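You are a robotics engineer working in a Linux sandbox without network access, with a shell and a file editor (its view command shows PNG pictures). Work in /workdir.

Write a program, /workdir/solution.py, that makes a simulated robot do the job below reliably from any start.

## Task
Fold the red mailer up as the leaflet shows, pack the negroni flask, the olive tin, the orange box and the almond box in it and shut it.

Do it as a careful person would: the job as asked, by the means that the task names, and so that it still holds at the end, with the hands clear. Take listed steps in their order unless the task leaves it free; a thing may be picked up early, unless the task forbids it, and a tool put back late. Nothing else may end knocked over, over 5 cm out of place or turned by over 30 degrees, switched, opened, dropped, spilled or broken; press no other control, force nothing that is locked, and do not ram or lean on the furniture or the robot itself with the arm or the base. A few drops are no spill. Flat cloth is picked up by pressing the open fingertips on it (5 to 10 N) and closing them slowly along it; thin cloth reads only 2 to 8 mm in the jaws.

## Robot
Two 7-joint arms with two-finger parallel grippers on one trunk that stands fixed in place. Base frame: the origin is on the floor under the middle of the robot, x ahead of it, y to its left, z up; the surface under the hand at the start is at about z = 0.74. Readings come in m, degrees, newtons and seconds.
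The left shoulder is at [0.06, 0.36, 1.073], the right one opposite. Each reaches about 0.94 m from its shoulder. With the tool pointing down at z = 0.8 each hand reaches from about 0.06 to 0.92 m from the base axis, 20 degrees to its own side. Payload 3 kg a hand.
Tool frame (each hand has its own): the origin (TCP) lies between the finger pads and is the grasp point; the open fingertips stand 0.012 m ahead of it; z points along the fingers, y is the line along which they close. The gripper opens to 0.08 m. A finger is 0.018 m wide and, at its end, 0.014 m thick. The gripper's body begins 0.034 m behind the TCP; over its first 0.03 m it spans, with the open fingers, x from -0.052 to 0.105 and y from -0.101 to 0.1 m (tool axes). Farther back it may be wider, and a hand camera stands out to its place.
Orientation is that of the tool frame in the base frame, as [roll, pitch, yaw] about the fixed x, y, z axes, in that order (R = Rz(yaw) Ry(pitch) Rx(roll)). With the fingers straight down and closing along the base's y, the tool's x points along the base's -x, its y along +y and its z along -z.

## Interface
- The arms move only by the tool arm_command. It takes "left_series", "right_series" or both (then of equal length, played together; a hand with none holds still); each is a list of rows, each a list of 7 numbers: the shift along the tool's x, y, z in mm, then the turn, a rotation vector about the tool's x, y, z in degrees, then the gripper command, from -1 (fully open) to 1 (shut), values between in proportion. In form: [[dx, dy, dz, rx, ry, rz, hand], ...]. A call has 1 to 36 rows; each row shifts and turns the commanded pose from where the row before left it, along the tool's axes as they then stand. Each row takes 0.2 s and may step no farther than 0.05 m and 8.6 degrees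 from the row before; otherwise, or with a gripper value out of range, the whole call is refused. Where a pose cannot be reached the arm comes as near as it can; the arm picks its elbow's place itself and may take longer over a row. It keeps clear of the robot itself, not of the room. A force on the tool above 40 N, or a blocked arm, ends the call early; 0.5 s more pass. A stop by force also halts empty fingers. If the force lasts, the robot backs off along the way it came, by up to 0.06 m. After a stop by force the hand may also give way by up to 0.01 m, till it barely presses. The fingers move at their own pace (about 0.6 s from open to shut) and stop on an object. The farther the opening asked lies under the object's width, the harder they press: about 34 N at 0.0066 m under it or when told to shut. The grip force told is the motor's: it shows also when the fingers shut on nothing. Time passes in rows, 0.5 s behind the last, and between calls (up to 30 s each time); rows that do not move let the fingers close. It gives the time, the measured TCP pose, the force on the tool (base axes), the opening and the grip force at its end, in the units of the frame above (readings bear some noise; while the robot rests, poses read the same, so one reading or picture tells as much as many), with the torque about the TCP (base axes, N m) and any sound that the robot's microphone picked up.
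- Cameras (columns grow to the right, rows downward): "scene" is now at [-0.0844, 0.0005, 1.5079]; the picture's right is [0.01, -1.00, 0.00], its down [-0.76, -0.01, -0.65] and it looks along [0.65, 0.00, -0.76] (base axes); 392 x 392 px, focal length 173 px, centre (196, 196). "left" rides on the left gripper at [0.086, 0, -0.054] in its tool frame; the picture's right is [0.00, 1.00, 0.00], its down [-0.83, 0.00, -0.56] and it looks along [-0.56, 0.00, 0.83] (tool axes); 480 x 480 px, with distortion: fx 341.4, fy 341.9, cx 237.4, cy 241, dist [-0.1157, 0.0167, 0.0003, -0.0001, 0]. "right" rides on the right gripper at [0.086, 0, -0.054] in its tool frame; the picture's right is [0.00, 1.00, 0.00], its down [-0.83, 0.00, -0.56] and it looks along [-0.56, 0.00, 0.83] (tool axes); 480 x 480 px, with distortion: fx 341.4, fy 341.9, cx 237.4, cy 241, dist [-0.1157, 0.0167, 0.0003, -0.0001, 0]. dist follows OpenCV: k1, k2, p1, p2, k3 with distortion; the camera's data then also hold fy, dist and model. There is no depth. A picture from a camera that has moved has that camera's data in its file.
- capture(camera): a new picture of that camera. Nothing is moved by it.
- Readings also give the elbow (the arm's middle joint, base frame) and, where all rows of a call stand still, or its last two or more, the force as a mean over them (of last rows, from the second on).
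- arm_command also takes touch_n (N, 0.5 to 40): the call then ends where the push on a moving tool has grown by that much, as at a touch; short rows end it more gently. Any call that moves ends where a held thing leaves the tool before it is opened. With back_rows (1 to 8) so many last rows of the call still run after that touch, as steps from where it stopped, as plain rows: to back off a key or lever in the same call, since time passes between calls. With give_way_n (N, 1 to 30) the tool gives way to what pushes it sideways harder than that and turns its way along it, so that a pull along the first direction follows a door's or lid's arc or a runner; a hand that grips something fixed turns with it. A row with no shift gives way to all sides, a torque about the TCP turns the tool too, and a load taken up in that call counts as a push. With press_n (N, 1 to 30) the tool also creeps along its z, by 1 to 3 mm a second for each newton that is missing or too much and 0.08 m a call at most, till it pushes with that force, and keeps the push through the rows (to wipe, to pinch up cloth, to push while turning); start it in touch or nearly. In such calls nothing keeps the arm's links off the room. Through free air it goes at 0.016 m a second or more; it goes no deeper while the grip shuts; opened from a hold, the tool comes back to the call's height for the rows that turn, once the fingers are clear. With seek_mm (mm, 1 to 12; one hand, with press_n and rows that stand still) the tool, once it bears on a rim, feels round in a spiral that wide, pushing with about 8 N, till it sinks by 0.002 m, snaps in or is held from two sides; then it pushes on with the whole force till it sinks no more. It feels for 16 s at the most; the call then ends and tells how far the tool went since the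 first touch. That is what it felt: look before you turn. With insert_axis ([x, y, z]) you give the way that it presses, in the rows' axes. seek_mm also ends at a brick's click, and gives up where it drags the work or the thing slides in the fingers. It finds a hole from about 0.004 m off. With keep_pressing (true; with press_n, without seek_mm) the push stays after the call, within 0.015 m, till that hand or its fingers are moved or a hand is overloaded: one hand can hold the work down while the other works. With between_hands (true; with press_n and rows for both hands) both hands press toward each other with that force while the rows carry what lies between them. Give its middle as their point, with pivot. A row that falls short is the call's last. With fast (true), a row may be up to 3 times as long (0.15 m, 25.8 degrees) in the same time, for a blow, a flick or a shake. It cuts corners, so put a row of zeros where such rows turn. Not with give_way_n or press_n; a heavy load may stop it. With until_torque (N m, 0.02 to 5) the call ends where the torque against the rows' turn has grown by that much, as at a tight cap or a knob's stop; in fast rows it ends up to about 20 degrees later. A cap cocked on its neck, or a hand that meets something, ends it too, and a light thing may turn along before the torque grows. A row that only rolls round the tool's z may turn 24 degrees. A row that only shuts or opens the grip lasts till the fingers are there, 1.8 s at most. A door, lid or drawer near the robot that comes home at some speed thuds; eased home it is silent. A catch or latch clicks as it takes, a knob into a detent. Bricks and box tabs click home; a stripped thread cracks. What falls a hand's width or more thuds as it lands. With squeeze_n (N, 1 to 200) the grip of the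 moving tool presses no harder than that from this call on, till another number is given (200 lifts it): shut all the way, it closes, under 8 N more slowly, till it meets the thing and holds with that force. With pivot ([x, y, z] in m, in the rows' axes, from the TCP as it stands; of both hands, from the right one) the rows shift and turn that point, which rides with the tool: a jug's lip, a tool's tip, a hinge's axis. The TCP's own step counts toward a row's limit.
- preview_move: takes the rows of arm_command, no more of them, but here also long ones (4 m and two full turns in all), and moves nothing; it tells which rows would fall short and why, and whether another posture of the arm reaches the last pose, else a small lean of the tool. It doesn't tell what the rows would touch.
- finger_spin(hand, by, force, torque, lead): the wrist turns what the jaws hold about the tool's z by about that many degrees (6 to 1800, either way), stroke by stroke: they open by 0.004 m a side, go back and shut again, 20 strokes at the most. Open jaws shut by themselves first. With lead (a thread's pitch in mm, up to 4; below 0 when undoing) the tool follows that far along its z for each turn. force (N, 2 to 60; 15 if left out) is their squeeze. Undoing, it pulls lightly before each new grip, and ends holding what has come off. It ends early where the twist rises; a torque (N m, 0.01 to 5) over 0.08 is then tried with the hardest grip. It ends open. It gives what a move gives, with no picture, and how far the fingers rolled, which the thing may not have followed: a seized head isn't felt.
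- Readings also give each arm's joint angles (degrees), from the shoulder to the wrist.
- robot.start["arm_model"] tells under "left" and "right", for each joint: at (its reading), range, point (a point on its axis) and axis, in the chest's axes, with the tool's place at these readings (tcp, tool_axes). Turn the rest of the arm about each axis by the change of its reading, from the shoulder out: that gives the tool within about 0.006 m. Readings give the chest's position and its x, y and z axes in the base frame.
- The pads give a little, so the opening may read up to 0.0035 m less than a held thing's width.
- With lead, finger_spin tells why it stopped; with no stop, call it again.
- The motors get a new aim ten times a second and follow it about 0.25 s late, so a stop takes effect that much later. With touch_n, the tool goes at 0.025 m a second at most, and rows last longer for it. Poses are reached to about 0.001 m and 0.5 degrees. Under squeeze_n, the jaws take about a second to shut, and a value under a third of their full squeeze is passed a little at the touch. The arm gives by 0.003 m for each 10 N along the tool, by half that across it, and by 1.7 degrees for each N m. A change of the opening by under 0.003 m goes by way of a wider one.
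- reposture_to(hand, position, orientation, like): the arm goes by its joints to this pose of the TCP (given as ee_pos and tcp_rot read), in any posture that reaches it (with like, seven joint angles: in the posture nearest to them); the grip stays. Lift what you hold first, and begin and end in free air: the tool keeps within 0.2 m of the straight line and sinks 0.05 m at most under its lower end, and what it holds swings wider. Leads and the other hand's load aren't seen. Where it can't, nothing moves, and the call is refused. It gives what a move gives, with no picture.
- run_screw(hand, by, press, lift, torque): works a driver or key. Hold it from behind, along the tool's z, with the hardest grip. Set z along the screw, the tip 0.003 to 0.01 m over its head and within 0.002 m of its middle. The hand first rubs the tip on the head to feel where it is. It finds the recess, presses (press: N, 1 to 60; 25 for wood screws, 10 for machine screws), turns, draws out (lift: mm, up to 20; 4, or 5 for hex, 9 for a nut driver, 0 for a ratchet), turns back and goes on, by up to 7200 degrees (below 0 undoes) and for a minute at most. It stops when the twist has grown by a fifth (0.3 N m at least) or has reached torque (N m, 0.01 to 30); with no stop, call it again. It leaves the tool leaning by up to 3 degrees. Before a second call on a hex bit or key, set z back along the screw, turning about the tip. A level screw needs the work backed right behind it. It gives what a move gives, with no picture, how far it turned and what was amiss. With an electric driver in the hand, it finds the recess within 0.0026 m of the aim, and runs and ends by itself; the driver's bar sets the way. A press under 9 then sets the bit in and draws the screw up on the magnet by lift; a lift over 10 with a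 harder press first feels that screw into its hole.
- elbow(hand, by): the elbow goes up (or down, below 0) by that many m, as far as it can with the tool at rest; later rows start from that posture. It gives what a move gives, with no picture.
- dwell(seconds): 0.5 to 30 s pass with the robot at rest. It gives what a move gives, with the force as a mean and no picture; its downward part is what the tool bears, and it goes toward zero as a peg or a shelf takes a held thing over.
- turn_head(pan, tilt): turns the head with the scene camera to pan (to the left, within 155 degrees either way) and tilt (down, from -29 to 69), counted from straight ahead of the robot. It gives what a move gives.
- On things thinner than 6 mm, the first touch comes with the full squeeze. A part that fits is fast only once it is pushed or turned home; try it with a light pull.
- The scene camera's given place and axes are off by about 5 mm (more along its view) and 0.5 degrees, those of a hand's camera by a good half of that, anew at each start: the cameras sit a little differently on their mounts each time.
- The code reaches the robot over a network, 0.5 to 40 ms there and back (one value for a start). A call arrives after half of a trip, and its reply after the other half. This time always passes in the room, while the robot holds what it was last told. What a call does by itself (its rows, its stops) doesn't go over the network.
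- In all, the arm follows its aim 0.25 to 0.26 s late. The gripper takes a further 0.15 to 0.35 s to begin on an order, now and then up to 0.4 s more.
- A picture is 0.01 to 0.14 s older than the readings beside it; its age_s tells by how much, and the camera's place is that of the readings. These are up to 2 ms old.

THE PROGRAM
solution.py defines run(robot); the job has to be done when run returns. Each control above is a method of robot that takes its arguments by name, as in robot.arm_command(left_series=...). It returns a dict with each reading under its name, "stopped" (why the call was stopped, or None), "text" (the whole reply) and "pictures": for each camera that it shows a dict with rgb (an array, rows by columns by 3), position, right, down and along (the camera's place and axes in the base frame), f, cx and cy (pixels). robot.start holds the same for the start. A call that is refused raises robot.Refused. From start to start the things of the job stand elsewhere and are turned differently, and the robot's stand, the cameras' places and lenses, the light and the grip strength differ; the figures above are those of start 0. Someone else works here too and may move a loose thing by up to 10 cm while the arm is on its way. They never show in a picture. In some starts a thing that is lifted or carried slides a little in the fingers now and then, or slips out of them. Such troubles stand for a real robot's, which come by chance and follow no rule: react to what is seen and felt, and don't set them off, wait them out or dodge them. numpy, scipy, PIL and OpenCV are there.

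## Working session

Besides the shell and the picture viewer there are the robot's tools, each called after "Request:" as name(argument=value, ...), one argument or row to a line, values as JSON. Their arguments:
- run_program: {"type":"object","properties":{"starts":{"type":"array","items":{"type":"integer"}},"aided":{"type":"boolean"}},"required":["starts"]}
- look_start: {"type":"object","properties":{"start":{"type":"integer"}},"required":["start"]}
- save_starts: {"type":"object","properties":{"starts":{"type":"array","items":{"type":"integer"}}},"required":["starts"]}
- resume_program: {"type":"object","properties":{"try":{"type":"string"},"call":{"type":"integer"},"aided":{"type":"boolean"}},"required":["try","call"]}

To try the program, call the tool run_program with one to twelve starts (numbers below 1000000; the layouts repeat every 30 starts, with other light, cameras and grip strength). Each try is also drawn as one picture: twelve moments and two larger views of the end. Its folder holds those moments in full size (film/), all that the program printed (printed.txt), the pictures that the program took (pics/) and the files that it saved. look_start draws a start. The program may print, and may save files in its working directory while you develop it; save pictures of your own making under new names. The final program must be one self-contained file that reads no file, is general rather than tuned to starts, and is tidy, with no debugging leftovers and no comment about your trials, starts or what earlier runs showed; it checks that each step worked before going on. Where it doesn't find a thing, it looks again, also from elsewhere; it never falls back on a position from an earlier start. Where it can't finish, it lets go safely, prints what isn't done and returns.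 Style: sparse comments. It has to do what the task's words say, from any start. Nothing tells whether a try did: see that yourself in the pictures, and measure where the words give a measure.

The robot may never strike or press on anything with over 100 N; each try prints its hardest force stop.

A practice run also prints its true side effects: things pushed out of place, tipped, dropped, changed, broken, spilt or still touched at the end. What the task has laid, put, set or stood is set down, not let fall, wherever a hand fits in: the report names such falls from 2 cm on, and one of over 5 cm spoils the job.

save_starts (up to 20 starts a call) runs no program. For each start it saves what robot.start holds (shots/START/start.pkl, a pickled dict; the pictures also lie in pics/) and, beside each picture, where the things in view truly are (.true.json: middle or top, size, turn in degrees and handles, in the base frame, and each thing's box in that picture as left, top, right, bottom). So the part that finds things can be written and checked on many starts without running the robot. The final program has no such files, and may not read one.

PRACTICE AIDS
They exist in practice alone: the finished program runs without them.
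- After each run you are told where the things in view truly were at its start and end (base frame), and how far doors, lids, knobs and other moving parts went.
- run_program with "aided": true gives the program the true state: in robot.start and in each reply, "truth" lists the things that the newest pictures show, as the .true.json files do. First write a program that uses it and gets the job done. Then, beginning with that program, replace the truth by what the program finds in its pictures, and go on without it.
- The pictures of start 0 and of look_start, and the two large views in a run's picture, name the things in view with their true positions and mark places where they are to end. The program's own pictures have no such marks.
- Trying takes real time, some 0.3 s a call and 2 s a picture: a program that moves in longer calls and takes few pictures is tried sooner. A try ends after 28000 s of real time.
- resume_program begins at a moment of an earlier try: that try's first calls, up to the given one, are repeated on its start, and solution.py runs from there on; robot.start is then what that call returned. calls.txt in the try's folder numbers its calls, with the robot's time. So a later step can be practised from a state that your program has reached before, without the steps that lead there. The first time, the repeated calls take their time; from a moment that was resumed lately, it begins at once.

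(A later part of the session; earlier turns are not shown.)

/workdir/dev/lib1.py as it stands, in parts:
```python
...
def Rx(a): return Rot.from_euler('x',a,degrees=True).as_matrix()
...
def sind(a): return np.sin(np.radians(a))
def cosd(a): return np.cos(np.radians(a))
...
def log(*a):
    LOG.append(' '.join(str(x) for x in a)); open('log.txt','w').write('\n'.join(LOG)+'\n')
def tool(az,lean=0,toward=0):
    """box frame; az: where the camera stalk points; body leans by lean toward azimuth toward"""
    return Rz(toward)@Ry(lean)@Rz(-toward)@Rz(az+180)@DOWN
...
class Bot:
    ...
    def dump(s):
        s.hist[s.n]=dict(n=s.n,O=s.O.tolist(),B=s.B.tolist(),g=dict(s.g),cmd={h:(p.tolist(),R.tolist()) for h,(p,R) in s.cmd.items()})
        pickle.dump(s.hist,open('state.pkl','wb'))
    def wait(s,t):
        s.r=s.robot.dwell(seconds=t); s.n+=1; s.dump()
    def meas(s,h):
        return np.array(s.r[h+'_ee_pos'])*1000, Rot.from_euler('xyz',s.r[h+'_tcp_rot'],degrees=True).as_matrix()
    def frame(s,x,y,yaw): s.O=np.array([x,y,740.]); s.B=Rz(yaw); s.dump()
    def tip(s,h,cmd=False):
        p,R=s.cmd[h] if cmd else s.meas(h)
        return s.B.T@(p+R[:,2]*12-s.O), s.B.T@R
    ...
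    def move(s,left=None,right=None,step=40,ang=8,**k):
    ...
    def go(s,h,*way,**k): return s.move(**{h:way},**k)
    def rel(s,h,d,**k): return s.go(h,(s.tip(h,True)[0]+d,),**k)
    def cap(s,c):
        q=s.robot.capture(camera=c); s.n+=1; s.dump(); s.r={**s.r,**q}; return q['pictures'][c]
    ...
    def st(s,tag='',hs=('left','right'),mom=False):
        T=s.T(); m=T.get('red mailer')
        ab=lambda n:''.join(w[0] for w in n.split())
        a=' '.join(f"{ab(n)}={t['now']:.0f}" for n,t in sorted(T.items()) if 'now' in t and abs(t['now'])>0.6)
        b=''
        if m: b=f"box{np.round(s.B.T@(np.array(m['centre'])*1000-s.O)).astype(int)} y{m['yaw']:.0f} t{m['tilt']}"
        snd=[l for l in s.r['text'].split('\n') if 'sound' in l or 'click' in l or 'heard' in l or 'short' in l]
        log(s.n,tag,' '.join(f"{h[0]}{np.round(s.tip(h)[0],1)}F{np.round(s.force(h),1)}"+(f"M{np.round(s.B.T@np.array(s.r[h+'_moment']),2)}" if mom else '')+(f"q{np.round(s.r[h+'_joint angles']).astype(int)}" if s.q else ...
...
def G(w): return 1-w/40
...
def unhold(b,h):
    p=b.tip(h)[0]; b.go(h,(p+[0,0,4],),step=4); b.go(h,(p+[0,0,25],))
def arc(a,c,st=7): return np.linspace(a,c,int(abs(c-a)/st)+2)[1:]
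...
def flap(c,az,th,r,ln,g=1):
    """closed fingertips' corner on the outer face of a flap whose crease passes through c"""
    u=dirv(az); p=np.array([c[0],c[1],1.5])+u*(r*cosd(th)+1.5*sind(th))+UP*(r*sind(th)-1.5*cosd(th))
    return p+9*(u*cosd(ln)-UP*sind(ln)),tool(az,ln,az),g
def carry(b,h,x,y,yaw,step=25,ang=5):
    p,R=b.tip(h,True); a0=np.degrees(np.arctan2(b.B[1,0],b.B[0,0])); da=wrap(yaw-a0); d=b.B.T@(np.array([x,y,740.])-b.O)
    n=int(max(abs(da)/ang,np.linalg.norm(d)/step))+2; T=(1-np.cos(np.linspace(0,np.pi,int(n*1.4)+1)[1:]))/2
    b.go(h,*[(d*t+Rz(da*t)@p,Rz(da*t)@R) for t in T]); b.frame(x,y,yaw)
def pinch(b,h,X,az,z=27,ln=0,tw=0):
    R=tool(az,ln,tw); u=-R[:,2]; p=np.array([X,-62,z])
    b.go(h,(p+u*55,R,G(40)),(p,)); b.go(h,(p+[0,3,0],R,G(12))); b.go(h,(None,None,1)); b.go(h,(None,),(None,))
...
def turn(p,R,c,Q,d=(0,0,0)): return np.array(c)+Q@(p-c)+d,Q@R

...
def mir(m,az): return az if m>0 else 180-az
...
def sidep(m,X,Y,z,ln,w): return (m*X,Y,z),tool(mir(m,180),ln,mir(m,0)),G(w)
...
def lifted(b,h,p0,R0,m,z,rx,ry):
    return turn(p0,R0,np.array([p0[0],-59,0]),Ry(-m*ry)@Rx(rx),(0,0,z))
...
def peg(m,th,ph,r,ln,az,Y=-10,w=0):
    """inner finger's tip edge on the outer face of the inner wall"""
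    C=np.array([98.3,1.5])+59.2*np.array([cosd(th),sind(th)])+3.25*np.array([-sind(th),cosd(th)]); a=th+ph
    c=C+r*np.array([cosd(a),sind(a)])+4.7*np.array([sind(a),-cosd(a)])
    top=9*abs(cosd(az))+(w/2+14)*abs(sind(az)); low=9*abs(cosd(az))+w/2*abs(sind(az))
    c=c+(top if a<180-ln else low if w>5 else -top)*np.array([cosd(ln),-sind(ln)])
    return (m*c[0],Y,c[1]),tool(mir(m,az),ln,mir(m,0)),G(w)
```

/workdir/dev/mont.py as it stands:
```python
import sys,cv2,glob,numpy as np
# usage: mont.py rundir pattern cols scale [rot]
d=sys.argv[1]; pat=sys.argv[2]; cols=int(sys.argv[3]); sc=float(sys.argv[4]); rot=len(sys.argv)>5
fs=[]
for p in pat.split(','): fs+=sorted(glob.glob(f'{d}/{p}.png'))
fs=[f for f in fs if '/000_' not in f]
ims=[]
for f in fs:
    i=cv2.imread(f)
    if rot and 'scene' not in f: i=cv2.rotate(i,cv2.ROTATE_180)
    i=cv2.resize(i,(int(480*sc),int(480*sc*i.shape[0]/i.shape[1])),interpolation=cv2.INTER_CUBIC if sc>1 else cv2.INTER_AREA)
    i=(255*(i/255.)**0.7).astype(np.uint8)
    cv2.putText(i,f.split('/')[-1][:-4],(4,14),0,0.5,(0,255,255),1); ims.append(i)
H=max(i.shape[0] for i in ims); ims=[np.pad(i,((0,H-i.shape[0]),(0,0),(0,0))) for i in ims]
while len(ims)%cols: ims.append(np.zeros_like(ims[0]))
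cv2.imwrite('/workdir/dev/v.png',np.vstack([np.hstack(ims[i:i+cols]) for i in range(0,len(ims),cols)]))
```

```bash
cd /workdir; cat >> dev/lib1.py <<'E'
def ears3(b,m,Xe=70,ln=61,z=27):
    h='right' if m>0 else 'left'; S=lambda X,Y,w: sidep(m,X,Y,z,ln,w); N=[(None,),(None,)]
    b.go(h,sidep(m,230,0,90,ln,80))
    for s,y0,y1,x1 in ((-1,-42,-4,108),(1,50,12,114)):
        b.go(h,S(175,y0,80),S(140,y0,80),step=30)
        b.go(h,S(138,y1+s*24,70),S(132,y1+s*10,44),S(122,y1,26),S(x1,y1,26),*N,step=8); b.st('pulled')
        b.go(h,S(165,y1,30))
    b.go(h,S(165,4,70),*N,S(134,4,70)); b.go(h,S(122,3,56),S(108,2,40),S(90,2,40),step=6)
    b.go(h,S(Xe,2,54),*N,*N,step=5); b.st('in')
    b.go(h,S(165,0,40)); b.st('out')
def wallto(b,o,p0,R0,th,dz=0): return turn(p0,R0,np.array([0,-59,1.5]),Rx(90-th),(0,0,dz))
def sideflap(b,m):
    h,o=('right','left') if m>0 else ('left','right'); I=np.interp
    p0,R0=b.tip(o,True); p0[2]=27
    b.move(**{h:[sidep(m,250,0,30,52,0),sidep(m,245,0,14,52,0)],o:[(p0,),lifted(b,o,p0,R0,m,20,8,5)]},step=20,ang=4)
    b.go(h,sidep(m,205,0,14,52,0),step=20); b.st('under')
    b.go(o,wallto(b,o,p0,R0,84),wallto(b,o,p0,R0,84,-4),step=8,ang=3); b.st('lowered')
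    P=lambda t: peg(m,t,0,40,I(t,[60,90],[52,40]),I(t,[35,75],[180,270]))
    for a,c in ((8,35),(35,60),(60,75),(75,90)):
        if a==60: b.go(o,wallto(b,o,p0,R0,90,-4),ang=2)
        b.go(h,*[P(t) for t in arc(a,c,6)]); b.st(c)
E
dev/mk 041 89 <<'E'
def main(robot):
    b=Bot(robot); b.rel('left',[0,0,-4],step=2); b.st('press')
    ears3(b,1); b.cap('scene'); sideflap(b,1); I=np.interp
    b.cap('scene')
    Q=lambda f: peg(1,90,f,45,I(f,[0,60],[40,25]),270)
    for a,c in ((0,15),(15,30),(30,60)):
        b.go('right',*[Q(t) for t in arc(a,c,6)]); b.cap('right'); b.st(('phi',c))
E
```

```text
(no output)
```

Request:
resume_program(
  try="041_start11",
  call=89,
  aided=true,
)

```text
start 11: the program ran to its end; ended at 167 s after 28 calls; force stops 0; side effects: parcel front is still touched; parcel right inner is still touched; picture: runs/043_start11/film.png
truly, at the start (base frame, m): red mailer middle [0.482, -0.016, 0.741], turned -97.0 degrees; negroni flask middle [0.531, 0.361, 0.749], turned -60.0 degrees; red mailer inside top [0.486, -0.017, 0.743], turned -97.0 degrees; olive tin middle [0.663, 0.245, 0.749], turned -61.0 degrees; orange box middle [0.517, -0.364, 0.749], turned -146.0 degrees; almond box middle [0.693, -0.383, 0.75], turned -96.0 degrees; red mailer right back ear middle [0.554, -0.147, 0.741], turned to 0.0 degrees (shut 90.0, open 0.0); red mailer right lid wing middle [0.645, -0.145, 0.741], turned to 0.0 degrees (shut 90.0, open 0.0); red mailer left inner wall middle [0.505, 0.175, 0.741], turned to 0.0 degrees (shut 90.0, open 0.0); red mailer left wall top middle [0.501, 0.143, 0.741], turned to 0.0 degrees (shut 90.0, open 0.0); red mailer right inner wall middle [0.459, -0.208, 0.741], turned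 to 0.0 degrees (shut 90.0, open 0.0); red mailer right wall top middle [0.463, -0.176, 0.741], turned to 0.0 degrees (shut 90.0, open 0.0); red mailer left back ear middle [0.583, 0.093, 0.741], turned to 0.0 degrees (shut 90.0, open 0.0); red mailer right outer wall middle [0.467, -0.144, 0.741], turned to -0.0 degrees (shut 90.0, open 0.0); red mailer left outer wall middle [0.497, 0.111, 0.741], turned to -0.0 degrees (shut 90.0, open 0.0); red mailer left lid wing middle [0.67, 0.07, 0.741], turned to 0.0 degrees (shut 90.0, open 0.0)
truly, at the end (base frame, m): red mailer middle [0.612, -0.001, 0.742], turned -90.0 degrees; negroni flask middle [0.531, 0.361, 0.749], turned -60.0 degrees; red mailer inside top [0.616, -0.001, 0.743], turned -90.0 degrees; olive tin middle [0.65, 0.264, 0.749], turned -77.0 degrees; orange box middle [0.517, -0.364, 0.749], turned -146.0 degrees; almond box middle [0.693, -0.383, 0.75], turned -96.0 degrees; red mailer right inner wall middle [0.612, -0.068, 0.819], turned to 12.8 degrees (shut 90.0, open 0.0); red mailer right wall top middle [0.613, -0.096, 0.803], turned to 47.7 degrees (shut 90.0, open 0.0); red mailer left front ear middle [0.547, 0.12, 0.77], turned to -11.5 degrees (shut 90.0, open 0.0); red mailer right outer wall middle [0.613, -0.099, 0.771], turned to 90.5 degrees (shut 90.0, open 0.0); red mailer right front ear middle [0.58, -0.096, 0.77], turned to 90.1 degrees (shut 90.0, open 0.0); red mailer front wall middle [0.553, -0.001, 0.771], turned to 89.9 degrees (shut 90.0, open 0.0); red mailer right back ear middle [0.657, -0.092, 0.777], turned to 97.6 degrees (shut 90.0, open 0.0); red mailer left outer wall middle [0.611, 0.127, 0.742], turned to 0.9 degrees (shut 90.0, open 0.0); red mailer left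 wall top middle [0.611, 0.16, 0.742], turned to 0.9 degrees (shut 90.0, open 0.0); red mailer right lid wing middle [0.711, -0.109, 0.852], turned to 0.2 degrees (shut 90.0, open 0.0)
truly, parts that move: red mailer right back ear turns from 90 (shut) to 0 (open) degrees: 0 at the start, -6.5 to 141 on the way, 97.6 at the end; red mailer right lid wing turns from 90 (shut) to 0 (open) degrees: 0 at the start, 0 to 0.2 on the way, 0.2 at the end; red mailer left inner wall turns from 90 (shut) to 0 (open) degrees: 0 at the start, 0 to 0.7 on the way, 0.7 at the end; red mailer left wall top turns from 90 (shut) to 0 (open) degrees: 0 at the start, 0 to 0.9 on the way, 0.9 at the end; red mailer right inner wall turns from 90 (shut) to 0 (open) degrees: 0 at the start, -1.2 to 13.2 on the way, 12.8 at the end; red mailer right wall top turns from 90 (shut) to 0 (open) degrees: 0 at the start, -1.5 to 47.7 on the way, 47.7 at the end; red mailer left back ear turns from 90 (shut) to 0 (open) degrees: 0 at the start, -6.5 to 0 on the way, -5.7 at the end; red mailer right outer wall turns from 90 (shut) to 0 (open) degrees: -0 at the start, -1.8 to 90.5 on the way, 90.5 at the end
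```

```bash
cd /workdir; dev/lg; python3 dev/mont.py $(ls -d runs/* | tail -1) 'pics/*' 3 0.8
```

```text
20:37:48
90 press l[-64.5 -58. 27.1]F[-0.7 0.1 7.] r[258.8 -39. 149.3]F[-0.2 0.7 -0.4] box[2 1 2] y-90 t0 bw=71 fw=90 lbe=-6 lfe=-12 l=2
93 pulled l[-64.6 -57.6 27.]F[-0.5 -0.7 7.5] r[107.9 -4.6 26.2]F[0.3 -0.7 1.] box[1 2 2] y-90 t0 fw=90 lfe=-12 rbe=-6 rfe=82
96 pulled l[-64.3 -57.7 26.9]F[-1.4 -1.3 9.] r[113.8 12.2 27.]F[1.5 0.7 -0.2] box[2 1 2] y-90 t0 fw=90 lfe=-12 rbe=73 rfe=40
100 in l[-64.6 -57.4 26.8]F[-0.7 -0.6 8.2] r[70.2 3.5 26.]F[1.4 0.5 0.5] box[1 2 1] y-90 t0 bw=71 fw=90 lfe=-12 rbe=141 rfe=151
101 out l[-64.4 -57.5 26.8]F[-1.4 0.2 6.6] r[165.6 0. 26.8]F[0.4 0.3 0.3] box[2 2 1] y-90 t0 fw=90 lbe=-6 lfe=-12 rbe=74 rfe=80
104 under l[-66.6 -62. 47.8]F[0.6 -0.8 0.] r[204.7 0.6 13.8]F[0.3 -0.3 -0.8] box[2 0 21] y-90 t9 fw=74 lfe=-12 liw=1 low=3 lwt=1 rbe=74 rfe=80 row=2
105 lowered l[-64. -60.2 26.8]F[1.1 -0.3 6.6] r[204.7 0.6 13.5]F[0.4 -0.4 -1.] box[2 2 2] y-90 t0 fw=84 lfe=-12 liw=1 low=1 lwt=1 rbe=74 rfe=80 riw=6 row=11 rwt=6
106 35 l[-64.3 -60.2 26.8]F[-1.3 0.3 5.5] r[185.8 -9.5 48.8]F[1.9 0.2 -1.1] box[2 2 2] y-90 t0 fw=84 lfe=-12 liw=1 low=1 lwt=1 rbe=74 rfe=80 riw=7 row=29 rwt=8
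107 60 l[-64.3 -60.4 26.7]F[-0.2 -1.4 6.5] r[158.9 -9.4 72.4]F[1.8 1.1 0.1] box[2 1 4] y-90 t2 fw=86 lfe=-12 low=1 lwt=1 rbe=74 rfe=85 riw=5 row=56 rwt=6
109 75 l[-64.7 -57.6 26.8]F[0.1 -1.5 5.8] r[134. -9.7 85.]F[1.3 0.4 0.] box[2 1 3] y-90 t2 fw=92 lfe=-12 low=1 lwt=1 rbe=82 rfe=89 riw=4 row=73 rwt=5
110 90 l[-64.7 -57.6 26.8]F[-0. -0.9 5.7] r[110.4 -10. 90.2]F[0.4 0.7 -0.7] box[2 1 2] y-90 t0 fw=90 lfe=-12 low=1 lwt=1 rbe=89 rfe=89 riw=4 row=88 rwt=5
113 ('phi', 15) l[-64.7 -57.5 26.8]F[-0.1 -0.4 6.5] r[99.9 -9.6 95.1]F[0.7 0.1 -0.2] box[1 2 2] y-90 t0 fw=90 lfe=-12 low=1 lwt=1 rbe=91 rfe=90 riw=7 row=90 rwt=9
115 ('phi', 30) l[-65.1 -57.5 26.9]F[0.3 -1.4 6.4] r[88.6 -9.4 92.7]F[2.1 -0. 0.] box[1 2 2] y-90 t0 fw=90 lfe=-12 low=1 lwt=1 rbe=92 rfe=90 riw=13 row=90 rwt=18
117 ('phi', 60) l[-65.2 -57.6 26.9]F[-2.1 0.3 5.8] r[71.2 -10.2 80.3]F[2.5 0.6 1.7] box[1 2 2] y-90 t0 fw=90 lfe=-12 low=1 lwt=1 rbe=98 rfe=90 riw=13 row=90 rwt=48
```

```bash
cd /workdir; cat >> dev/lib1.py <<'E'
def nip(m,X,z,ln,w,Y=-5):
    """inner finger's inner tip edge at X,z"""
    return (m*(X+w/2*cosd(ln)),Y,z-w/2*sind(ln)),tool(270,ln,mir(m,0)),G(w)
E
dev/mk 043 115 <<'E'
def main(robot):
    b=Bot(robot); m=1; h='right'; N=[(None,),(None,)]
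    b.go(h,nip(m,92,88,28,0),nip(m,86,88,25,54),*N,step=5); b.st('open')
    b.go(h,nip(m,68,78,20,54),nip(m,54,64,18,54),step=6); b.cap(h); b.st('90')
    b.go(h,nip(m,53,50,10,50),step=5); b.st('110')
    b.go(h,nip(m,58,37,5,44),step=4); b.cap(h); b.st('130')
    b.go(h,nip(m,68,26,0,33),step=3); b.st('150')
    b.go(h,nip(m,77,21,0,24),step=3); b.cap(h); b.st('165')
    b.go(h,nip(m,85,21,0,16),step=2); b.st('175')
    b.go(h,(nip(m,90,21,0,10)[0],None,1),*N,step=1.5); b.cap(h); b.st('shut'); log(b.r['text'])
    b.go(h,(None,None,G(40)),*N); b.st('opened'); b.rel(h,[0,0,60]); b.cap(h); b.st('up')
E
```

```text
(no output)
```

Request:
resume_program(
  try="043_start11",
  call=115,
  aided=true,
)

```text
start 11: the program ran to its end; ended at 178 s after 9 calls; force stops 0; side effects: parcel front is still touched; parcel right side is still touched; parcel right inner is still touched; picture: runs/044_start11/film.png
truly, at the start (base frame, m): red mailer middle [0.482, -0.016, 0.741], turned -97.0 degrees; negroni flask middle [0.531, 0.361, 0.749], turned -60.0 degrees; red mailer inside top [0.486, -0.017, 0.743], turned -97.0 degrees; olive tin middle [0.663, 0.245, 0.749], turned -61.0 degrees; orange box middle [0.517, -0.364, 0.749], turned -146.0 degrees; almond box middle [0.693, -0.383, 0.75], turned -96.0 degrees; red mailer right back ear middle [0.554, -0.147, 0.741], turned to 0.0 degrees (shut 90.0, open 0.0); red mailer right lid wing middle [0.645, -0.145, 0.741], turned to 0.0 degrees (shut 90.0, open 0.0); red mailer left inner wall middle [0.505, 0.175, 0.741], turned to 0.0 degrees (shut 90.0, open 0.0); red mailer left wall top middle [0.501, 0.143, 0.741], turned to 0.0 degrees (shut 90.0, open 0.0); red mailer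 right inner wall middle [0.459, -0.208, 0.741], turned to 0.0 degrees (shut 90.0, open 0.0); red mailer right wall top middle [0.463, -0.176, 0.741], turned to 0.0 degrees (shut 90.0, open 0.0); red mailer left back ear middle [0.583, 0.093, 0.741], turned to 0.0 degrees (shut 90.0, open 0.0); red mailer right outer wall middle [0.467, -0.144, 0.741], turned to -0.0 degrees (shut 90.0, open 0.0); red mailer left outer wall middle [0.497, 0.111, 0.741], turned to -0.0 degrees (shut 90.0, open 0.0); red mailer left lid wing middle [0.67, 0.07, 0.741], turned to 0.0 degrees (shut 90.0, open 0.0)
truly, at the end (base frame, m): red mailer middle [0.613, 0.0, 0.741], turned -89.0 degrees; negroni flask middle [0.531, 0.361, 0.749], turned -60.0 degrees; red mailer inside top [0.617, 0.0, 0.743], turned -89.0 degrees; olive tin middle [0.65, 0.264, 0.749], turned -77.0 degrees; orange box middle [0.517, -0.364, 0.749], turned -146.0 degrees; almond box middle [0.693, -0.383, 0.75], turned -96.0 degrees; red mailer right inner wall middle [0.613, -0.074, 0.789], turned to 109.4 degrees (shut 90.0, open 0.0); red mailer right wall top middle [0.614, -0.098, 0.804], turned to 19.6 degrees (shut 90.0, open 0.0); red mailer right outer wall middle [0.614, -0.099, 0.771], turned to 89.6 degrees (shut 90.0, open 0.0); red mailer right front ear middle [0.58, -0.096, 0.77], turned to 89.5 degrees (shut 90.0, open 0.0); red mailer left front ear middle [0.547, 0.12, 0.77], turned to -11.5 degrees (shut 90.0, open 0.0); red mailer right back ear middle [0.657, -0.095, 0.777], turned to 89.4 degrees (shut 90.0, open 0.0); red mailer front wall middle [0.553, -0.001, 0.771], turned to 89.4 degrees (shut 90.0, open 0.0); red mailer left outer wall middle [0.611, 0.128, 0.742], turned to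 0.6 degrees (shut 90.0, open 0.0); red mailer back wall middle [0.681, 0.001, 0.769], turned to 70.4 degrees (shut 90.0, open 0.0); red mailer right lid wing middle [0.71, -0.108, 0.853], turned to 0.2 degrees (shut 90.0, open 0.0)
truly, parts that move: red mailer right back ear turns from 90 (shut) to 0 (open) degrees: 0 at the start, -6.5 to 140.6 on the way, 89.4 at the end; red mailer right lid wing turns from 90 (shut) to 0 (open) degrees: 0 at the start, 0 to 0.2 on the way, 0.2 at the end; red mailer left inner wall turns from 90 (shut) to 0 (open) degrees: 0 at the start, 0 to 0.7 on the way, 0.7 at the end; red mailer left wall top turns from 90 (shut) to 0 (open) degrees: 0 at the start, 0 to 1 on the way, 1 at the end; red mailer right inner wall turns from 90 (shut) to 0 (open) degrees: 0 at the start, -1.3 to 109.4 on the way, 109.4 at the end; red mailer right wall top turns from 90 (shut) to 0 (open) degrees: 0 at the start, -1.6 to 48 on the way, 19.6 at the end; red mailer left back ear turns from 90 (shut) to 0 (open) degrees: 0 at the start, -6.5 to 0 on the way, -5.5 at the end; red mailer right outer wall turns from 90 (shut) to 0 (open) degrees: -0 at the start, -1.8 to 90.5 on the way, 89.6 at the end
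```

```bash
cd /workdir; dev/lg; python3 dev/mont.py $(ls -d runs/* | tail -1) 'pics/*' 3 0.8
```

```text
20:42:39
116 open l[-65.4 -57.4 26.9]F[-1.5 -1.1 6.2] r[110.9 -4.4 75.7]F[0.6 -0. 2.5] box[0 2 1] y-89 t0 fw=90 lfe=-12 low=1 lwt=1 rbe=94 rfe=90 riw=12 row=90 rwt=29
118 90 l[-65.7 -57.4 26.9]F[-2. 0.3 4.7] r[79.8 -4.9 54.6]F[2. 0.1 3.8] box[0 3 1] y-89 t0 bw=70 fw=90 lfe=-12 low=1 rbe=99 rfe=90 riw=47 row=90 rwt=48
119 110 l[-65.5 -57.4 26.8]F[-2. 0.6 6.] r[76.8 -5.2 44.8]F[0.4 0.2 2.7] box[0 2 1] y-89 t0 bw=69 fw=90 lfe=-12 rbe=94 rfe=90 riw=80 row=90 rwt=33
121 130 l[-65.5 -57.3 26.8]F[-0.5 -0.1 6.2] r[77.9 -4.3 41.]F[-0.3 -1.6 13.8] box[0 2 1] y-89 t0 bw=70 fw=90 lfe=-12 rbe=92 rfe=90 riw=96 row=90 rwt=26
122 150 l[-65.5 -57.5 26.7]F[-1. 0.3 3.7] r[79.5 -3.7 38.4]F[-1.7 -3.3 27.7] box[0 3 1] y-89 t0 bw=70 fw=90 lfe=-12 rbe=89 rfe=90 riw=108 row=90 rwt=20
FAR right 19.131910516203106 clock: 177.6
right joints allow a turn about the tool's z of: [20.0, -270.0]
aborted
```

```bash
cd /workdir; dev/mk 040 71 <<'E'
def main(robot):
    b=Bot(robot); X=-40; b.soft=True
    P=lambda t: flap((X,51),90,t,np.interp(t,[35,70,100,125],[215,185,100,54]),np.interp(t,[80,140],[55,12]))
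    b.go('right',*[P(t) for t in arc(125,142,4)]); b.st(142)
    for F in (15,22,28):
        b.go('right',*[(None,)]*10,press_n=F); b.cmd['right']=b.meas('right'); b.st(F)
    b.go('right',*[P(t) for t in arc(150,70,7)]); b.st('back')
    b.wait(20); b.st('later')
E
```

```text
(no output)
```

Request:
resume_program(
  try="040_start11",
  call=71,
  aided=true,
)

```text
start 11: the program ran to its end; ended at 130 s after 6 calls; force stops 0; side effects: parcel left roll is still touched; picture: runs/045_start11/film.png
truly, at the start (base frame, m): red mailer middle [0.482, -0.016, 0.741], turned -97.0 degrees; negroni flask middle [0.531, 0.361, 0.749], turned -60.0 degrees; red mailer inside top [0.486, -0.017, 0.743], turned -97.0 degrees; olive tin middle [0.663, 0.245, 0.749], turned -61.0 degrees; orange box middle [0.517, -0.364, 0.749], turned -146.0 degrees; almond box middle [0.693, -0.383, 0.75], turned -96.0 degrees; red mailer right back ear middle [0.554, -0.147, 0.741], turned to 0.0 degrees (shut 90.0, open 0.0); red mailer right lid wing middle [0.645, -0.145, 0.741], turned to 0.0 degrees (shut 90.0, open 0.0); red mailer left inner wall middle [0.505, 0.175, 0.741], turned to 0.0 degrees (shut 90.0, open 0.0); red mailer left wall top middle [0.501, 0.143, 0.741], turned to 0.0 degrees (shut 90.0, open 0.0); red mailer right inner wall middle [0.459, -0.208, 0.741], turned to 0.0 degrees (shut 90.0, open 0.0); red mailer right wall top middle [0.463, -0.176, 0.741], turned to 0.0 degrees (shut 90.0, open 0.0); red mailer left back ear middle [0.583, 0.093, 0.741], turned to 0.0 degrees (shut 90.0, open 0.0); red mailer right outer wall middle [0.467, -0.144, 0.741], turned to -0.0 degrees (shut 90.0, open 0.0); red mailer left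 outer wall middle [0.497, 0.111, 0.741], turned to -0.0 degrees (shut 90.0, open 0.0); red mailer left lid wing middle [0.67, 0.07, 0.741], turned to 0.0 degrees (shut 90.0, open 0.0)
truly, at the end (base frame, m): red mailer middle [0.425, 0.132, 0.742], turned 179.0 degrees; negroni flask middle [0.531, 0.361, 0.749], turned -60.0 degrees; red mailer inside top [0.425, 0.128, 0.743], turned 179.0 degrees; olive tin middle [0.663, 0.245, 0.749], turned -61.0 degrees; orange box middle [0.517, -0.364, 0.749], turned -146.0 degrees; almond box middle [0.693, -0.383, 0.75], turned -96.0 degrees; red mailer left outer wall middle [0.553, 0.129, 0.742], turned to -0.6 degrees (shut 90.0, open 0.0); red mailer left inner wall middle [0.618, 0.127, 0.742], turned to 0.6 degrees (shut 90.0, open 0.0); red mailer left front ear middle [0.548, 0.2, 0.768], turned to -11.6 degrees (shut 90.0, open 0.0); red mailer left back ear middle [0.542, 0.059, 0.77], turned to -24.4 degrees (shut 90.0, open 0.0); red mailer tuck flap middle [0.423, 0.075, 0.941], turned to 0.8 degrees (shut 90.0, open 0.0); red mailer lid middle [0.424, 0.073, 0.858], turned to 1.9 degrees (shut 90.0, open 0.0); red mailer left lid wing middle [0.532, 0.07, 0.859], turned to 0.2 degrees (shut 90.0, open 0.0); red mailer back wall middle [0.424, 0.073, 0.771], turned to 88.9 degrees (shut 90.0, open 0.0); red mailer front wall middle [0.427, 0.198, 0.77], turned to 75.2 degrees (shut 90.0, open 0.0); red mailer right lid wing middle [0.315, 0.076, 0.859], turned to 0.2 degrees (shut 90.0, open 0.0)
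truly, parts that move: red mailer right back ear turns from 90 (shut) to 0 (open) degrees: 0 at the start, -53.8 to 0.2 on the way, -53.8 at the end; red mailer right lid wing turns from 90 (shut) to 0 (open) degrees: 0 at the start, 0 to 0.2 on the way, 0.2 at the end; red mailer left inner wall turns from 90 (shut) to 0 (open) degrees: 0 at the start, 0 to 0.6 on the way, 0.6 at the end; red mailer left wall top turns from 90 (shut) to 0 (open) degrees: 0 at the start, 0 to 2.6 on the way, 0.8 at the end; red mailer right inner wall turns from 90 (shut) to 0 (open) degrees: 0 at the start, 0 to 0 on the way, 0 at the end; red mailer right wall top turns from 90 (shut) to 0 (open) degrees: 0 at the start, 0 to 0 on the way, 0 at the end; red mailer left back ear turns from 90 (shut) to 0 (open) degrees: 0 at the start, -53.8 to 0.5 on the way, -24.4 at the end; red mailer right outer wall turns from 90 (shut) to 0 (open) degrees: -0 at the start, -0.1 to -0 on the way, -0.1 at the end
```

```bash
cd /workdir; dev/lg
```

```text
20:45:50
72 142 l[-152.7 -22.2 7.7]F[0.8 -2.3 15.2] r[-39.4 19. 35.5]F[2.5 4.7 5.4] box[0 -12 1] y179 t0 bw=138 fw=81 lbe=-3 lfe=-12 l=3 rbe=-3 tf=1
73 15 l[-152.7 -22.2 7.7]F[0.7 -2.8 15.8] r[-39.3 15.4 31.4]F[1.8 1.8 11.1] box[0 -12 1] y179 t0 bw=144 fw=81 lbe=-16 lfe=-12 l=3 rbe=-16 tf=1
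74 22 l[-152.7 -22.2 7.7]F[-0.1 -2.5 15.2] r[-39.5 12.7 27.]F[4.7 2.8 18.7] box[0 -12 1] y179 t0 bw=149 fw=81 lbe=-30 lfe=-12 l=3 rbe=-30 tf=1
75 28 l[-152.7 -22.2 7.7]F[-0.6 -2.9 14.2] r[-39.6 9.8 21.9]F[4.4 0.4 23.5] box[0 -12 1] y179 t0 bw=156 fw=77 lbe=-54 lfe=-12 l=-1 rbe=-54 tf=1
76 back l[-152.7 -22.1 7.6]F[2.1 -1.8 16.5] r[-37.5 123.9 159.6]F[0. -0.2 0.3] box[0 -12 2] y178 t0 bw=89 fw=75 lbe=-24 lfe=-12 lwt=1 l=2 tf=1
77 later l[-152.8 -22. 7.6]F[1.7 -0.4 15.5] r[-38.2 124. 159.9]F[-0. 0.7 0.6] box[0 -12 2] y179 t0 bw=89 fw=75 lbe=-24 lfe=-12 lwt=1 l=2 tf=1
```

```bash
cd /workdir; cat >> dev/lib1.py <<'E'
def fit_flat2(b):
    T=b.T(); a=np.array(T['left inner wall']['centre'])*1000; c=np.array(T['red mailer']['centre'])*1000; d=c-a
    b.frame(c[0],c[1],np.degrees(np.arctan2(d[1],d[0]))); log(b.O,d)
def rollover(b,m):
    h='right' if m>0 else 'left'; N=[(None,),(None,)]
    Q=lambda f: peg(m,90,f,45,np.interp(f,[0,60],[40,25]),270)
    b.go(h,*[Q(t) for t in arc(0,30,6)])
    b.go(h,nip(m,92,88,28,0),nip(m,86,88,25,54),*N,step=5); b.st('open')
    b.go(h,nip(m,68,78,20,54),nip(m,54,64,18,54),step=6); b.cap(h); b.st('90')
    b.go(h,nip(m,53,50,10,50),step=5); b.st('110')
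    b.go(h,nip(m,58,37,5,44),step=4); b.cap(h); b.st('130')
    b.go(h,nip(m,68,26,0,33),step=3); b.st('150')
    b.go(h,nip(m,77,21,0,24),step=3); b.cap(h); b.st('165')
    b.go(h,nip(m,85,21,0,16),step=2); b.st('175')
    b.go(h,(nip(m,90,21,0,10)[0],None,1),*N,step=1.5); b.cap(h); b.st('shut'); log(b.r[h+'_grip_width'],b.r['text'])
    b.go(h,(None,None,G(40)),*N); b.st('opened'); b.rel(h,[0,0,60]); b.cap(h); b.st('up')
E
dev/mk 040 71 <<'E'
def main(robot):
    b=Bot(robot); X=-40
    P=lambda t: flap((X,51),90,t,np.interp(t,[35,70,100,125],[215,185,100,54]),np.interp(t,[80,140],[55,12]))
    b.go('right',*[P(t) for t in arc(125,142,4)]); b.st(142)
    b.go('right',*[(None,)]*20,press_n=25); b.cmd['right']=b.meas('right'); b.st('pressed')
    b.go('right',*[P(t) for t in arc(150,70,7)]); b.st('back')
    unhold(b,'left')
    b.move(left=[((-175,-40,110),),((-110,-62,110),tool(180,20,180),G(40))],right=[((-40,260,220),tool(90))]); b.cap('scene'); fit_flat2(b)
    pinch(b,'left',-65,180,27,20,180); b.st('pinch')
    b.rel('left',[0,0,2]); b.go('right',((0,420,220),)); carry(b,'left',560,0,180); carry(b,'left',610,0,-90); b.rel('left',[0,0,-6],step=2); b.cap('scene'); b.st('carried')
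    b.go('right',((260,-40,150),tool(-90,20,0)))
    ears3(b,1); sideflap(b,1); rollover(b,1)
E
```

```text
(no output)
```

Request:
resume_program(
  try="040_start11",
  call=71,
  aided=true,
)

```text
start 11: the program ran to its end; ended at 154 s after 32 calls; force stops 1, the hardest at 40 N; side effects: parcel front is still touched; picture: runs/046_start11/film.png
truly, at the start (base frame, m): red mailer middle [0.482, -0.016, 0.741], turned -97.0 degrees; negroni flask middle [0.531, 0.361, 0.749], turned -60.0 degrees; red mailer inside top [0.486, -0.017, 0.743], turned -97.0 degrees; olive tin middle [0.663, 0.245, 0.749], turned -61.0 degrees; orange box middle [0.517, -0.364, 0.749], turned -146.0 degrees; almond box middle [0.693, -0.383, 0.75], turned -96.0 degrees; red mailer right back ear middle [0.554, -0.147, 0.741], turned to 0.0 degrees (shut 90.0, open 0.0); red mailer right lid wing middle [0.645, -0.145, 0.741], turned to 0.0 degrees (shut 90.0, open 0.0); red mailer left inner wall middle [0.505, 0.175, 0.741], turned to 0.0 degrees (shut 90.0, open 0.0); red mailer left wall top middle [0.501, 0.143, 0.741], turned to 0.0 degrees (shut 90.0, open 0.0); red mailer right inner wall middle [0.459, -0.208, 0.741], turned to 0.0 degrees (shut 90.0, open 0.0); red mailer right wall top middle [0.463, -0.176, 0.741], turned to 0.0 degrees (shut 90.0, open 0.0); red mailer left back ear middle [0.583, 0.093, 0.741], turned to 0.0 degrees (shut 90.0, open 0.0); red mailer right outer wall middle [0.467, -0.144, 0.741], turned to -0.0 degrees (shut 90.0, open 0.0); red mailer left outer wall middle [0.497, 0.111, 0.741], turned to -0.0 degrees (shut 90.0, open 0.0); red mailer left lid wing middle [0.67, 0.07, 0.741], turned to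 0.0 degrees (shut 90.0, open 0.0)
truly, at the end (base frame, m): red mailer middle [0.609, 0.0, 0.761], turned -90.0 degrees; negroni flask middle [0.531, 0.361, 0.749], turned -60.0 degrees; red mailer inside top [0.614, 0.001, 0.762], turned -90.0 degrees; olive tin middle [0.648, 0.27, 0.749], turned -82.0 degrees; orange box middle [0.517, -0.364, 0.749], turned -146.0 degrees; red mailer left front ear middle [0.542, 0.124, 0.786], turned to -11.5 degrees (shut 90.0, open 0.0); red mailer right inner wall middle [0.608, -0.192, 0.772], turned to -1.6 degrees (shut 90.0, open 0.0); red mailer front wall middle [0.547, 0.004, 0.797], turned to 74.3 degrees (shut 90.0, open 0.0); red mailer right wall top middle [0.609, -0.16, 0.772], turned to -1.6 degrees (shut 90.0, open 0.0); red mailer left outer wall middle [0.61, 0.128, 0.751], turned to 2.2 degrees (shut 90.0, open 0.0); red mailer left wall top middle [0.61, 0.161, 0.75], turned to 0.7 degrees (shut 90.0, open 0.0); red mailer right outer wall middle [0.609, -0.127, 0.77], turned to -1.9 degrees (shut 90.0, open 0.0); red mailer left inner wall middle [0.61, 0.193, 0.749], turned to 0.5 degrees (shut 90.0, open 0.0); red mailer left back ear middle [0.684, 0.122, 0.767], turned to -10.9 degrees (shut 90.0, open 0.0); red mailer back wall middle [0.679, 0.002, 0.78], turned to 75.0 degrees (shut 90.0, open 0.0); red mailer right back ear middle [0.656, -0.101, 0.797], turned to 68.9 degrees (shut 90.0, open 0.0)
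truly, parts that move: red mailer right back ear turns from 90 (shut) to 0 (open) degrees: 0 at the start, -35.8 to 132.6 on the way, 68.9 at the end; red mailer right lid wing turns from 90 (shut) to 0 (open) degrees: 0 at the start, 0 to 0.2 on the way, 0.2 at the end; red mailer left inner wall turns from 90 (shut) to 0 (open) degrees: 0 at the start, 0 to 0.6 on the way, 0.5 at the end; red mailer left wall top turns from 90 (shut) to 0 (open) degrees: 0 at the start, 0 to 0.8 on the way, 0.7 at the end; red mailer right inner wall turns from 90 (shut) to 0 (open) degrees: 0 at the start, -1.6 to 0.2 on the way, -1.6 at the end; red mailer right wall top turns from 90 (shut) to 0 (open) degrees: 0 at the start, -1.6 to 0 on the way, -1.6 at the end; red mailer left back ear turns from 90 (shut) to 0 (open) degrees: 0 at the start, -35.8 to 0.4 on the way, -10.9 at the end; red mailer right outer wall turns from 90 (shut) to 0 (open) degrees: -0 at the start, -1.9 to 0.1 on the way, -1.9 at the end
```

```bash
cd /workdir; dev/lg; python3 dev/mont.py $(ls -d runs/* | tail -1) 'pics/*right' 3 0.8
```

```text
20:53:26
72 142 l[-152.7 -22.2 7.7]F[0.8 -2.3 15.2] r[-39.4 19. 35.5]F[2.5 4.7 5.4] box[0 -12 1] y179 t0 bw=138 fw=81 lbe=-3 lfe=-12 l=3 tf=1
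73 pressed l[-152.7 -22.2 7.7]F[0.9 -1.5 14.2] r[-39.5 11.9 25.7]F[5.1 4.5 21.4] box[0 -12 1] y178 t0 bw=151 fw=81 lbe=-36 lfe=-12 l=3 rbe=-36
74 back l[-152.7 -22.1 7.6]F[0.4 -2.4 15.] r[-38.4 123.1 159.7]F[-0.3 -0.1 -0.1] box[0 -12 2] y178 t0 bw=83 fw=81 lbe=-14 lfe=-12 lwt=1 l=2 tf=1
[425. 132. 740.] [-193. 5. 0.]
82 pinch l[-64.9 -59.2 25.3]F[-0.8 0.6 0.] r[-46.6 270. 213.2]F[0.8 0.3 -1.] box[-1 0 2] y179 t0 bw=80 fw=90 lbe=-14 lfe=-12 lwt=1 l=2 tf=1
88 carried l[-65.4 -58.4 25.1]F[1.8 -0. 3.9] r[287.9 -197.6 212.6]F[0. 0.3 0.3] box[-1 1 2] y-90 t0 bw=77 fw=90 lbe=-14 lfe=-12 l=2 rfe=-12
92 pulled l[-67.4 -57.8 25.1]F[-2.8 0.1 5.5] r[111.8 -3.3 18.9]F[2.9 0.3 2.9] box[-5 3 1] y-88 t0 fw=90 lbe=-14 lfe=-12 rbe=-14 rfe=68
95 pulled l[-66.4 -58.4 25.1]F[-2.3 -1.1 5.7] r[118.9 11.9 18.3]F[4.1 1.9 4.1] box[-1 0 1] y-90 t0 bw=82 fw=90 lbe=-14 lfe=-12 rbe=62 rfe=32
99 in l[-67.3 -58.4 25.]F[-3.6 -0.6 4.6] r[76.5 2.4 18.3]F[5.3 0.5 5.6] box[-3 1 1] y-89 t0 bw=76 fw=90 lbe=-14 lfe=-12 rbe=133 rfe=142
100 out l[-65. -58.6 25.1]F[-0.4 -0.3 5.9] r[167.5 -1. 16.5]F[-0.8 -0.7 2.7] box[-1 1 1] y-90 t0 bw=75 fw=90 lbe=-14 lfe=-12 rbe=69 rfe=74
STOP stopped in row 2 (right hand): the force on the tool passed its limit at 40 N (the readings are from after the stop); the commanded pose is now the measured one
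102 stop l[-67.4 -62.3 46.4]F[0.7 0.3 -0.5] r[245.1 -1.4 7.]F[0.1 -1.2 1.7] box[0 -1 21] y-90 t9 bw=75 fw=74 lbe=-11 lfe=-12 low=2 lwt=1 rbe=69 rfe=74 riw=-2 row=-2
abortedTraceback (most recent call last):
  File "/workdir/dev/mont.py", line 14, in <module>
    H=max(i.shape[0] for i in ims); ims=[np.pad(i,((0,H-i.shape[0]),(0,0),(0,0))) for i in ims]
ValueError: max() iterable argument is empty
```

```bash
cd /workdir; cat >> dev/lib1.py <<'E'
def resync(b,h): b.cmd[h]=b.meas(h); b.dump()
def nudge(b,m):
    h='right' if m>0 else 'left'; S=lambda X,Y,z: sidep(m,X,Y,z,58,0)
    b.go(h,S(200,60,100),S(175,135,125),S(122,135,125)); b.go(h,S(122,100,130),S(122,62,130),S(122,80,130),S(122,100,130),step=9); b.go(h,S(190,100,130),S(230,0,90))
E
dev/mk 046 72 <<'E'
def main(robot):
    b=Bot(robot); X=-40
    P=lambda t: flap((X,51),90,t,np.interp(t,[35,70,100,125],[215,185,100,54]),np.interp(t,[80,140],[55,12]))
    b.go('right',*[(None,)]*20,press_n=28); b.cmd['right']=b.meas('right'); b.st('pressed')
    b.go('right',*[P(t) for t in arc(150,70,7)]); b.st('back'); resync(b,'right')
    unhold(b,'left')
    b.move(left=[((-175,-40,110),),((-110,-62,110),tool(180,20,180),G(40))],right=[((-40,260,220),tool(90))]); b.cap('scene'); fit_flat2(b)
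    pinch(b,'left',-65,180,27,20,180); b.st('pinch')
    b.rel('left',[0,0,2]); b.go('right',((0,420,220),)); carry(b,'left',560,0,180); carry(b,'left',610,0,-90); b.rel('left',[0,0,-6],step=2); b.cap('scene'); b.st('carried')
    b.go('right',((260,-40,150),tool(-90,20,0)))
    ears3(b,1); nudge(b,1); b.cap('scene'); b.st('nudged'); sideflap(b,1); b.cap('scene'); b.st('side'); rollover(b,1)
E
```

```text
(no output)
```

Request:
resume_program(
  try="046_start11",
  call=72,
  aided=true,
)

```text
start 11: the program ran to its end; ended at 189 s after 57 calls; force stops 0; side effects: parcel front is still touched; picture: runs/047_start11/film.png
truly, at the start (base frame, m): red mailer middle [0.482, -0.016, 0.741], turned -97.0 degrees; negroni flask middle [0.531, 0.361, 0.749], turned -60.0 degrees; red mailer inside top [0.486, -0.017, 0.743], turned -97.0 degrees; olive tin middle [0.663, 0.245, 0.749], turned -61.0 degrees; orange box middle [0.517, -0.364, 0.749], turned -146.0 degrees; almond box middle [0.693, -0.383, 0.75], turned -96.0 degrees; red mailer right back ear middle [0.554, -0.147, 0.741], turned to 0.0 degrees (shut 90.0, open 0.0); red mailer right lid wing middle [0.645, -0.145, 0.741], turned to 0.0 degrees (shut 90.0, open 0.0); red mailer left inner wall middle [0.505, 0.175, 0.741], turned to 0.0 degrees (shut 90.0, open 0.0); red mailer left wall top middle [0.501, 0.143, 0.741], turned to 0.0 degrees (shut 90.0, open 0.0); red mailer right inner wall middle [0.459, -0.208, 0.741], turned to 0.0 degrees (shut 90.0, open 0.0); red mailer right wall top middle [0.463, -0.176, 0.741], turned to 0.0 degrees (shut 90.0, open 0.0); red mailer left back ear middle [0.583, 0.093, 0.741], turned to 0.0 degrees (shut 90.0, open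 0.0); red mailer right outer wall middle [0.467, -0.144, 0.741], turned to -0.0 degrees (shut 90.0, open 0.0); red mailer left outer wall middle [0.497, 0.111, 0.741], turned to -0.0 degrees (shut 90.0, open 0.0); red mailer left lid wing middle [0.67, 0.07, 0.741], turned to 0.0 degrees (shut 90.0, open 0.0)
truly, at the end (base frame, m): red mailer middle [0.61, 0.001, 0.742], turned -90.0 degrees; negroni flask middle [0.531, 0.361, 0.749], turned -60.0 degrees; red mailer inside top [0.614, 0.001, 0.743], turned -90.0 degrees; olive tin middle [0.649, 0.266, 0.749], turned -78.0 degrees; orange box middle [0.517, -0.364, 0.749], turned -146.0 degrees; almond box middle [0.693, -0.383, 0.75], turned -96.0 degrees; red mailer right inner wall middle [0.61, -0.11, 0.808], turned to 68.1 degrees (shut 90.0, open 0.0); red mailer left front ear middle [0.546, 0.121, 0.77], turned to -11.5 degrees (shut 90.0, open 0.0); red mailer right wall top middle [0.61, -0.135, 0.791], turned to 32.7 degrees (shut 90.0, open 0.0); red mailer right front ear middle [0.577, -0.096, 0.77], turned to 86.7 degrees (shut 90.0, open 0.0); red mailer front wall middle [0.551, 0.001, 0.771], turned to 89.9 degrees (shut 90.0, open 0.0); red mailer right outer wall middle [0.61, -0.116, 0.765], turned to 50.7 degrees (shut 90.0, open 0.0); red mailer right back ear middle [0.648, -0.099, 0.773], turned to 79.6 degrees (shut 90.0, open 0.0); red mailer right lid wing middle [0.685, -0.108, 0.858], turned to 1.4 degrees (shut 90.0, open 0.0); red mailer left outer wall middle [0.61, 0.129, 0.742], turned to 0.5 degrees (shut 90.0, open 0.0); red mailer left wall top middle [0.61, 0.162, 0.742], turned to 0.9 degrees (shut 90.0, open 0.0)
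truly, parts that move: red mailer right back ear turns from 90 (shut) to 0 (open) degrees: 0 at the start, -39.7 to 142.4 on the way, 79.6 at the end; red mailer right lid wing turns from 90 (shut) to 0 (open) degrees: 0 at the start, 0 to 1.5 on the way, 1.4 at the end; red mailer left inner wall turns from 90 (shut) to 0 (open) degrees: 0 at the start, 0 to 0.7 on the way, 0.6 at the end; red mailer left wall top turns from 90 (shut) to 0 (open) degrees: 0 at the start, 0 to 0.9 on the way, 0.9 at the end; red mailer right inner wall turns from 90 (shut) to 0 (open) degrees: 0 at the start, 0 to 123 on the way, 68.1 at the end; red mailer right wall top turns from 90 (shut) to 0 (open) degrees: 0 at the start, 0 to 66.3 on the way, 32.7 at the end; red mailer left back ear turns from 90 (shut) to 0 (open) degrees: 0 at the start, -39.7 to 0.4 on the way, -15.4 at the end; red mailer right outer wall turns from 90 (shut) to 0 (open) degrees: -0 at the start, -0 to 90.5 on the way, 50.7 at the end
```

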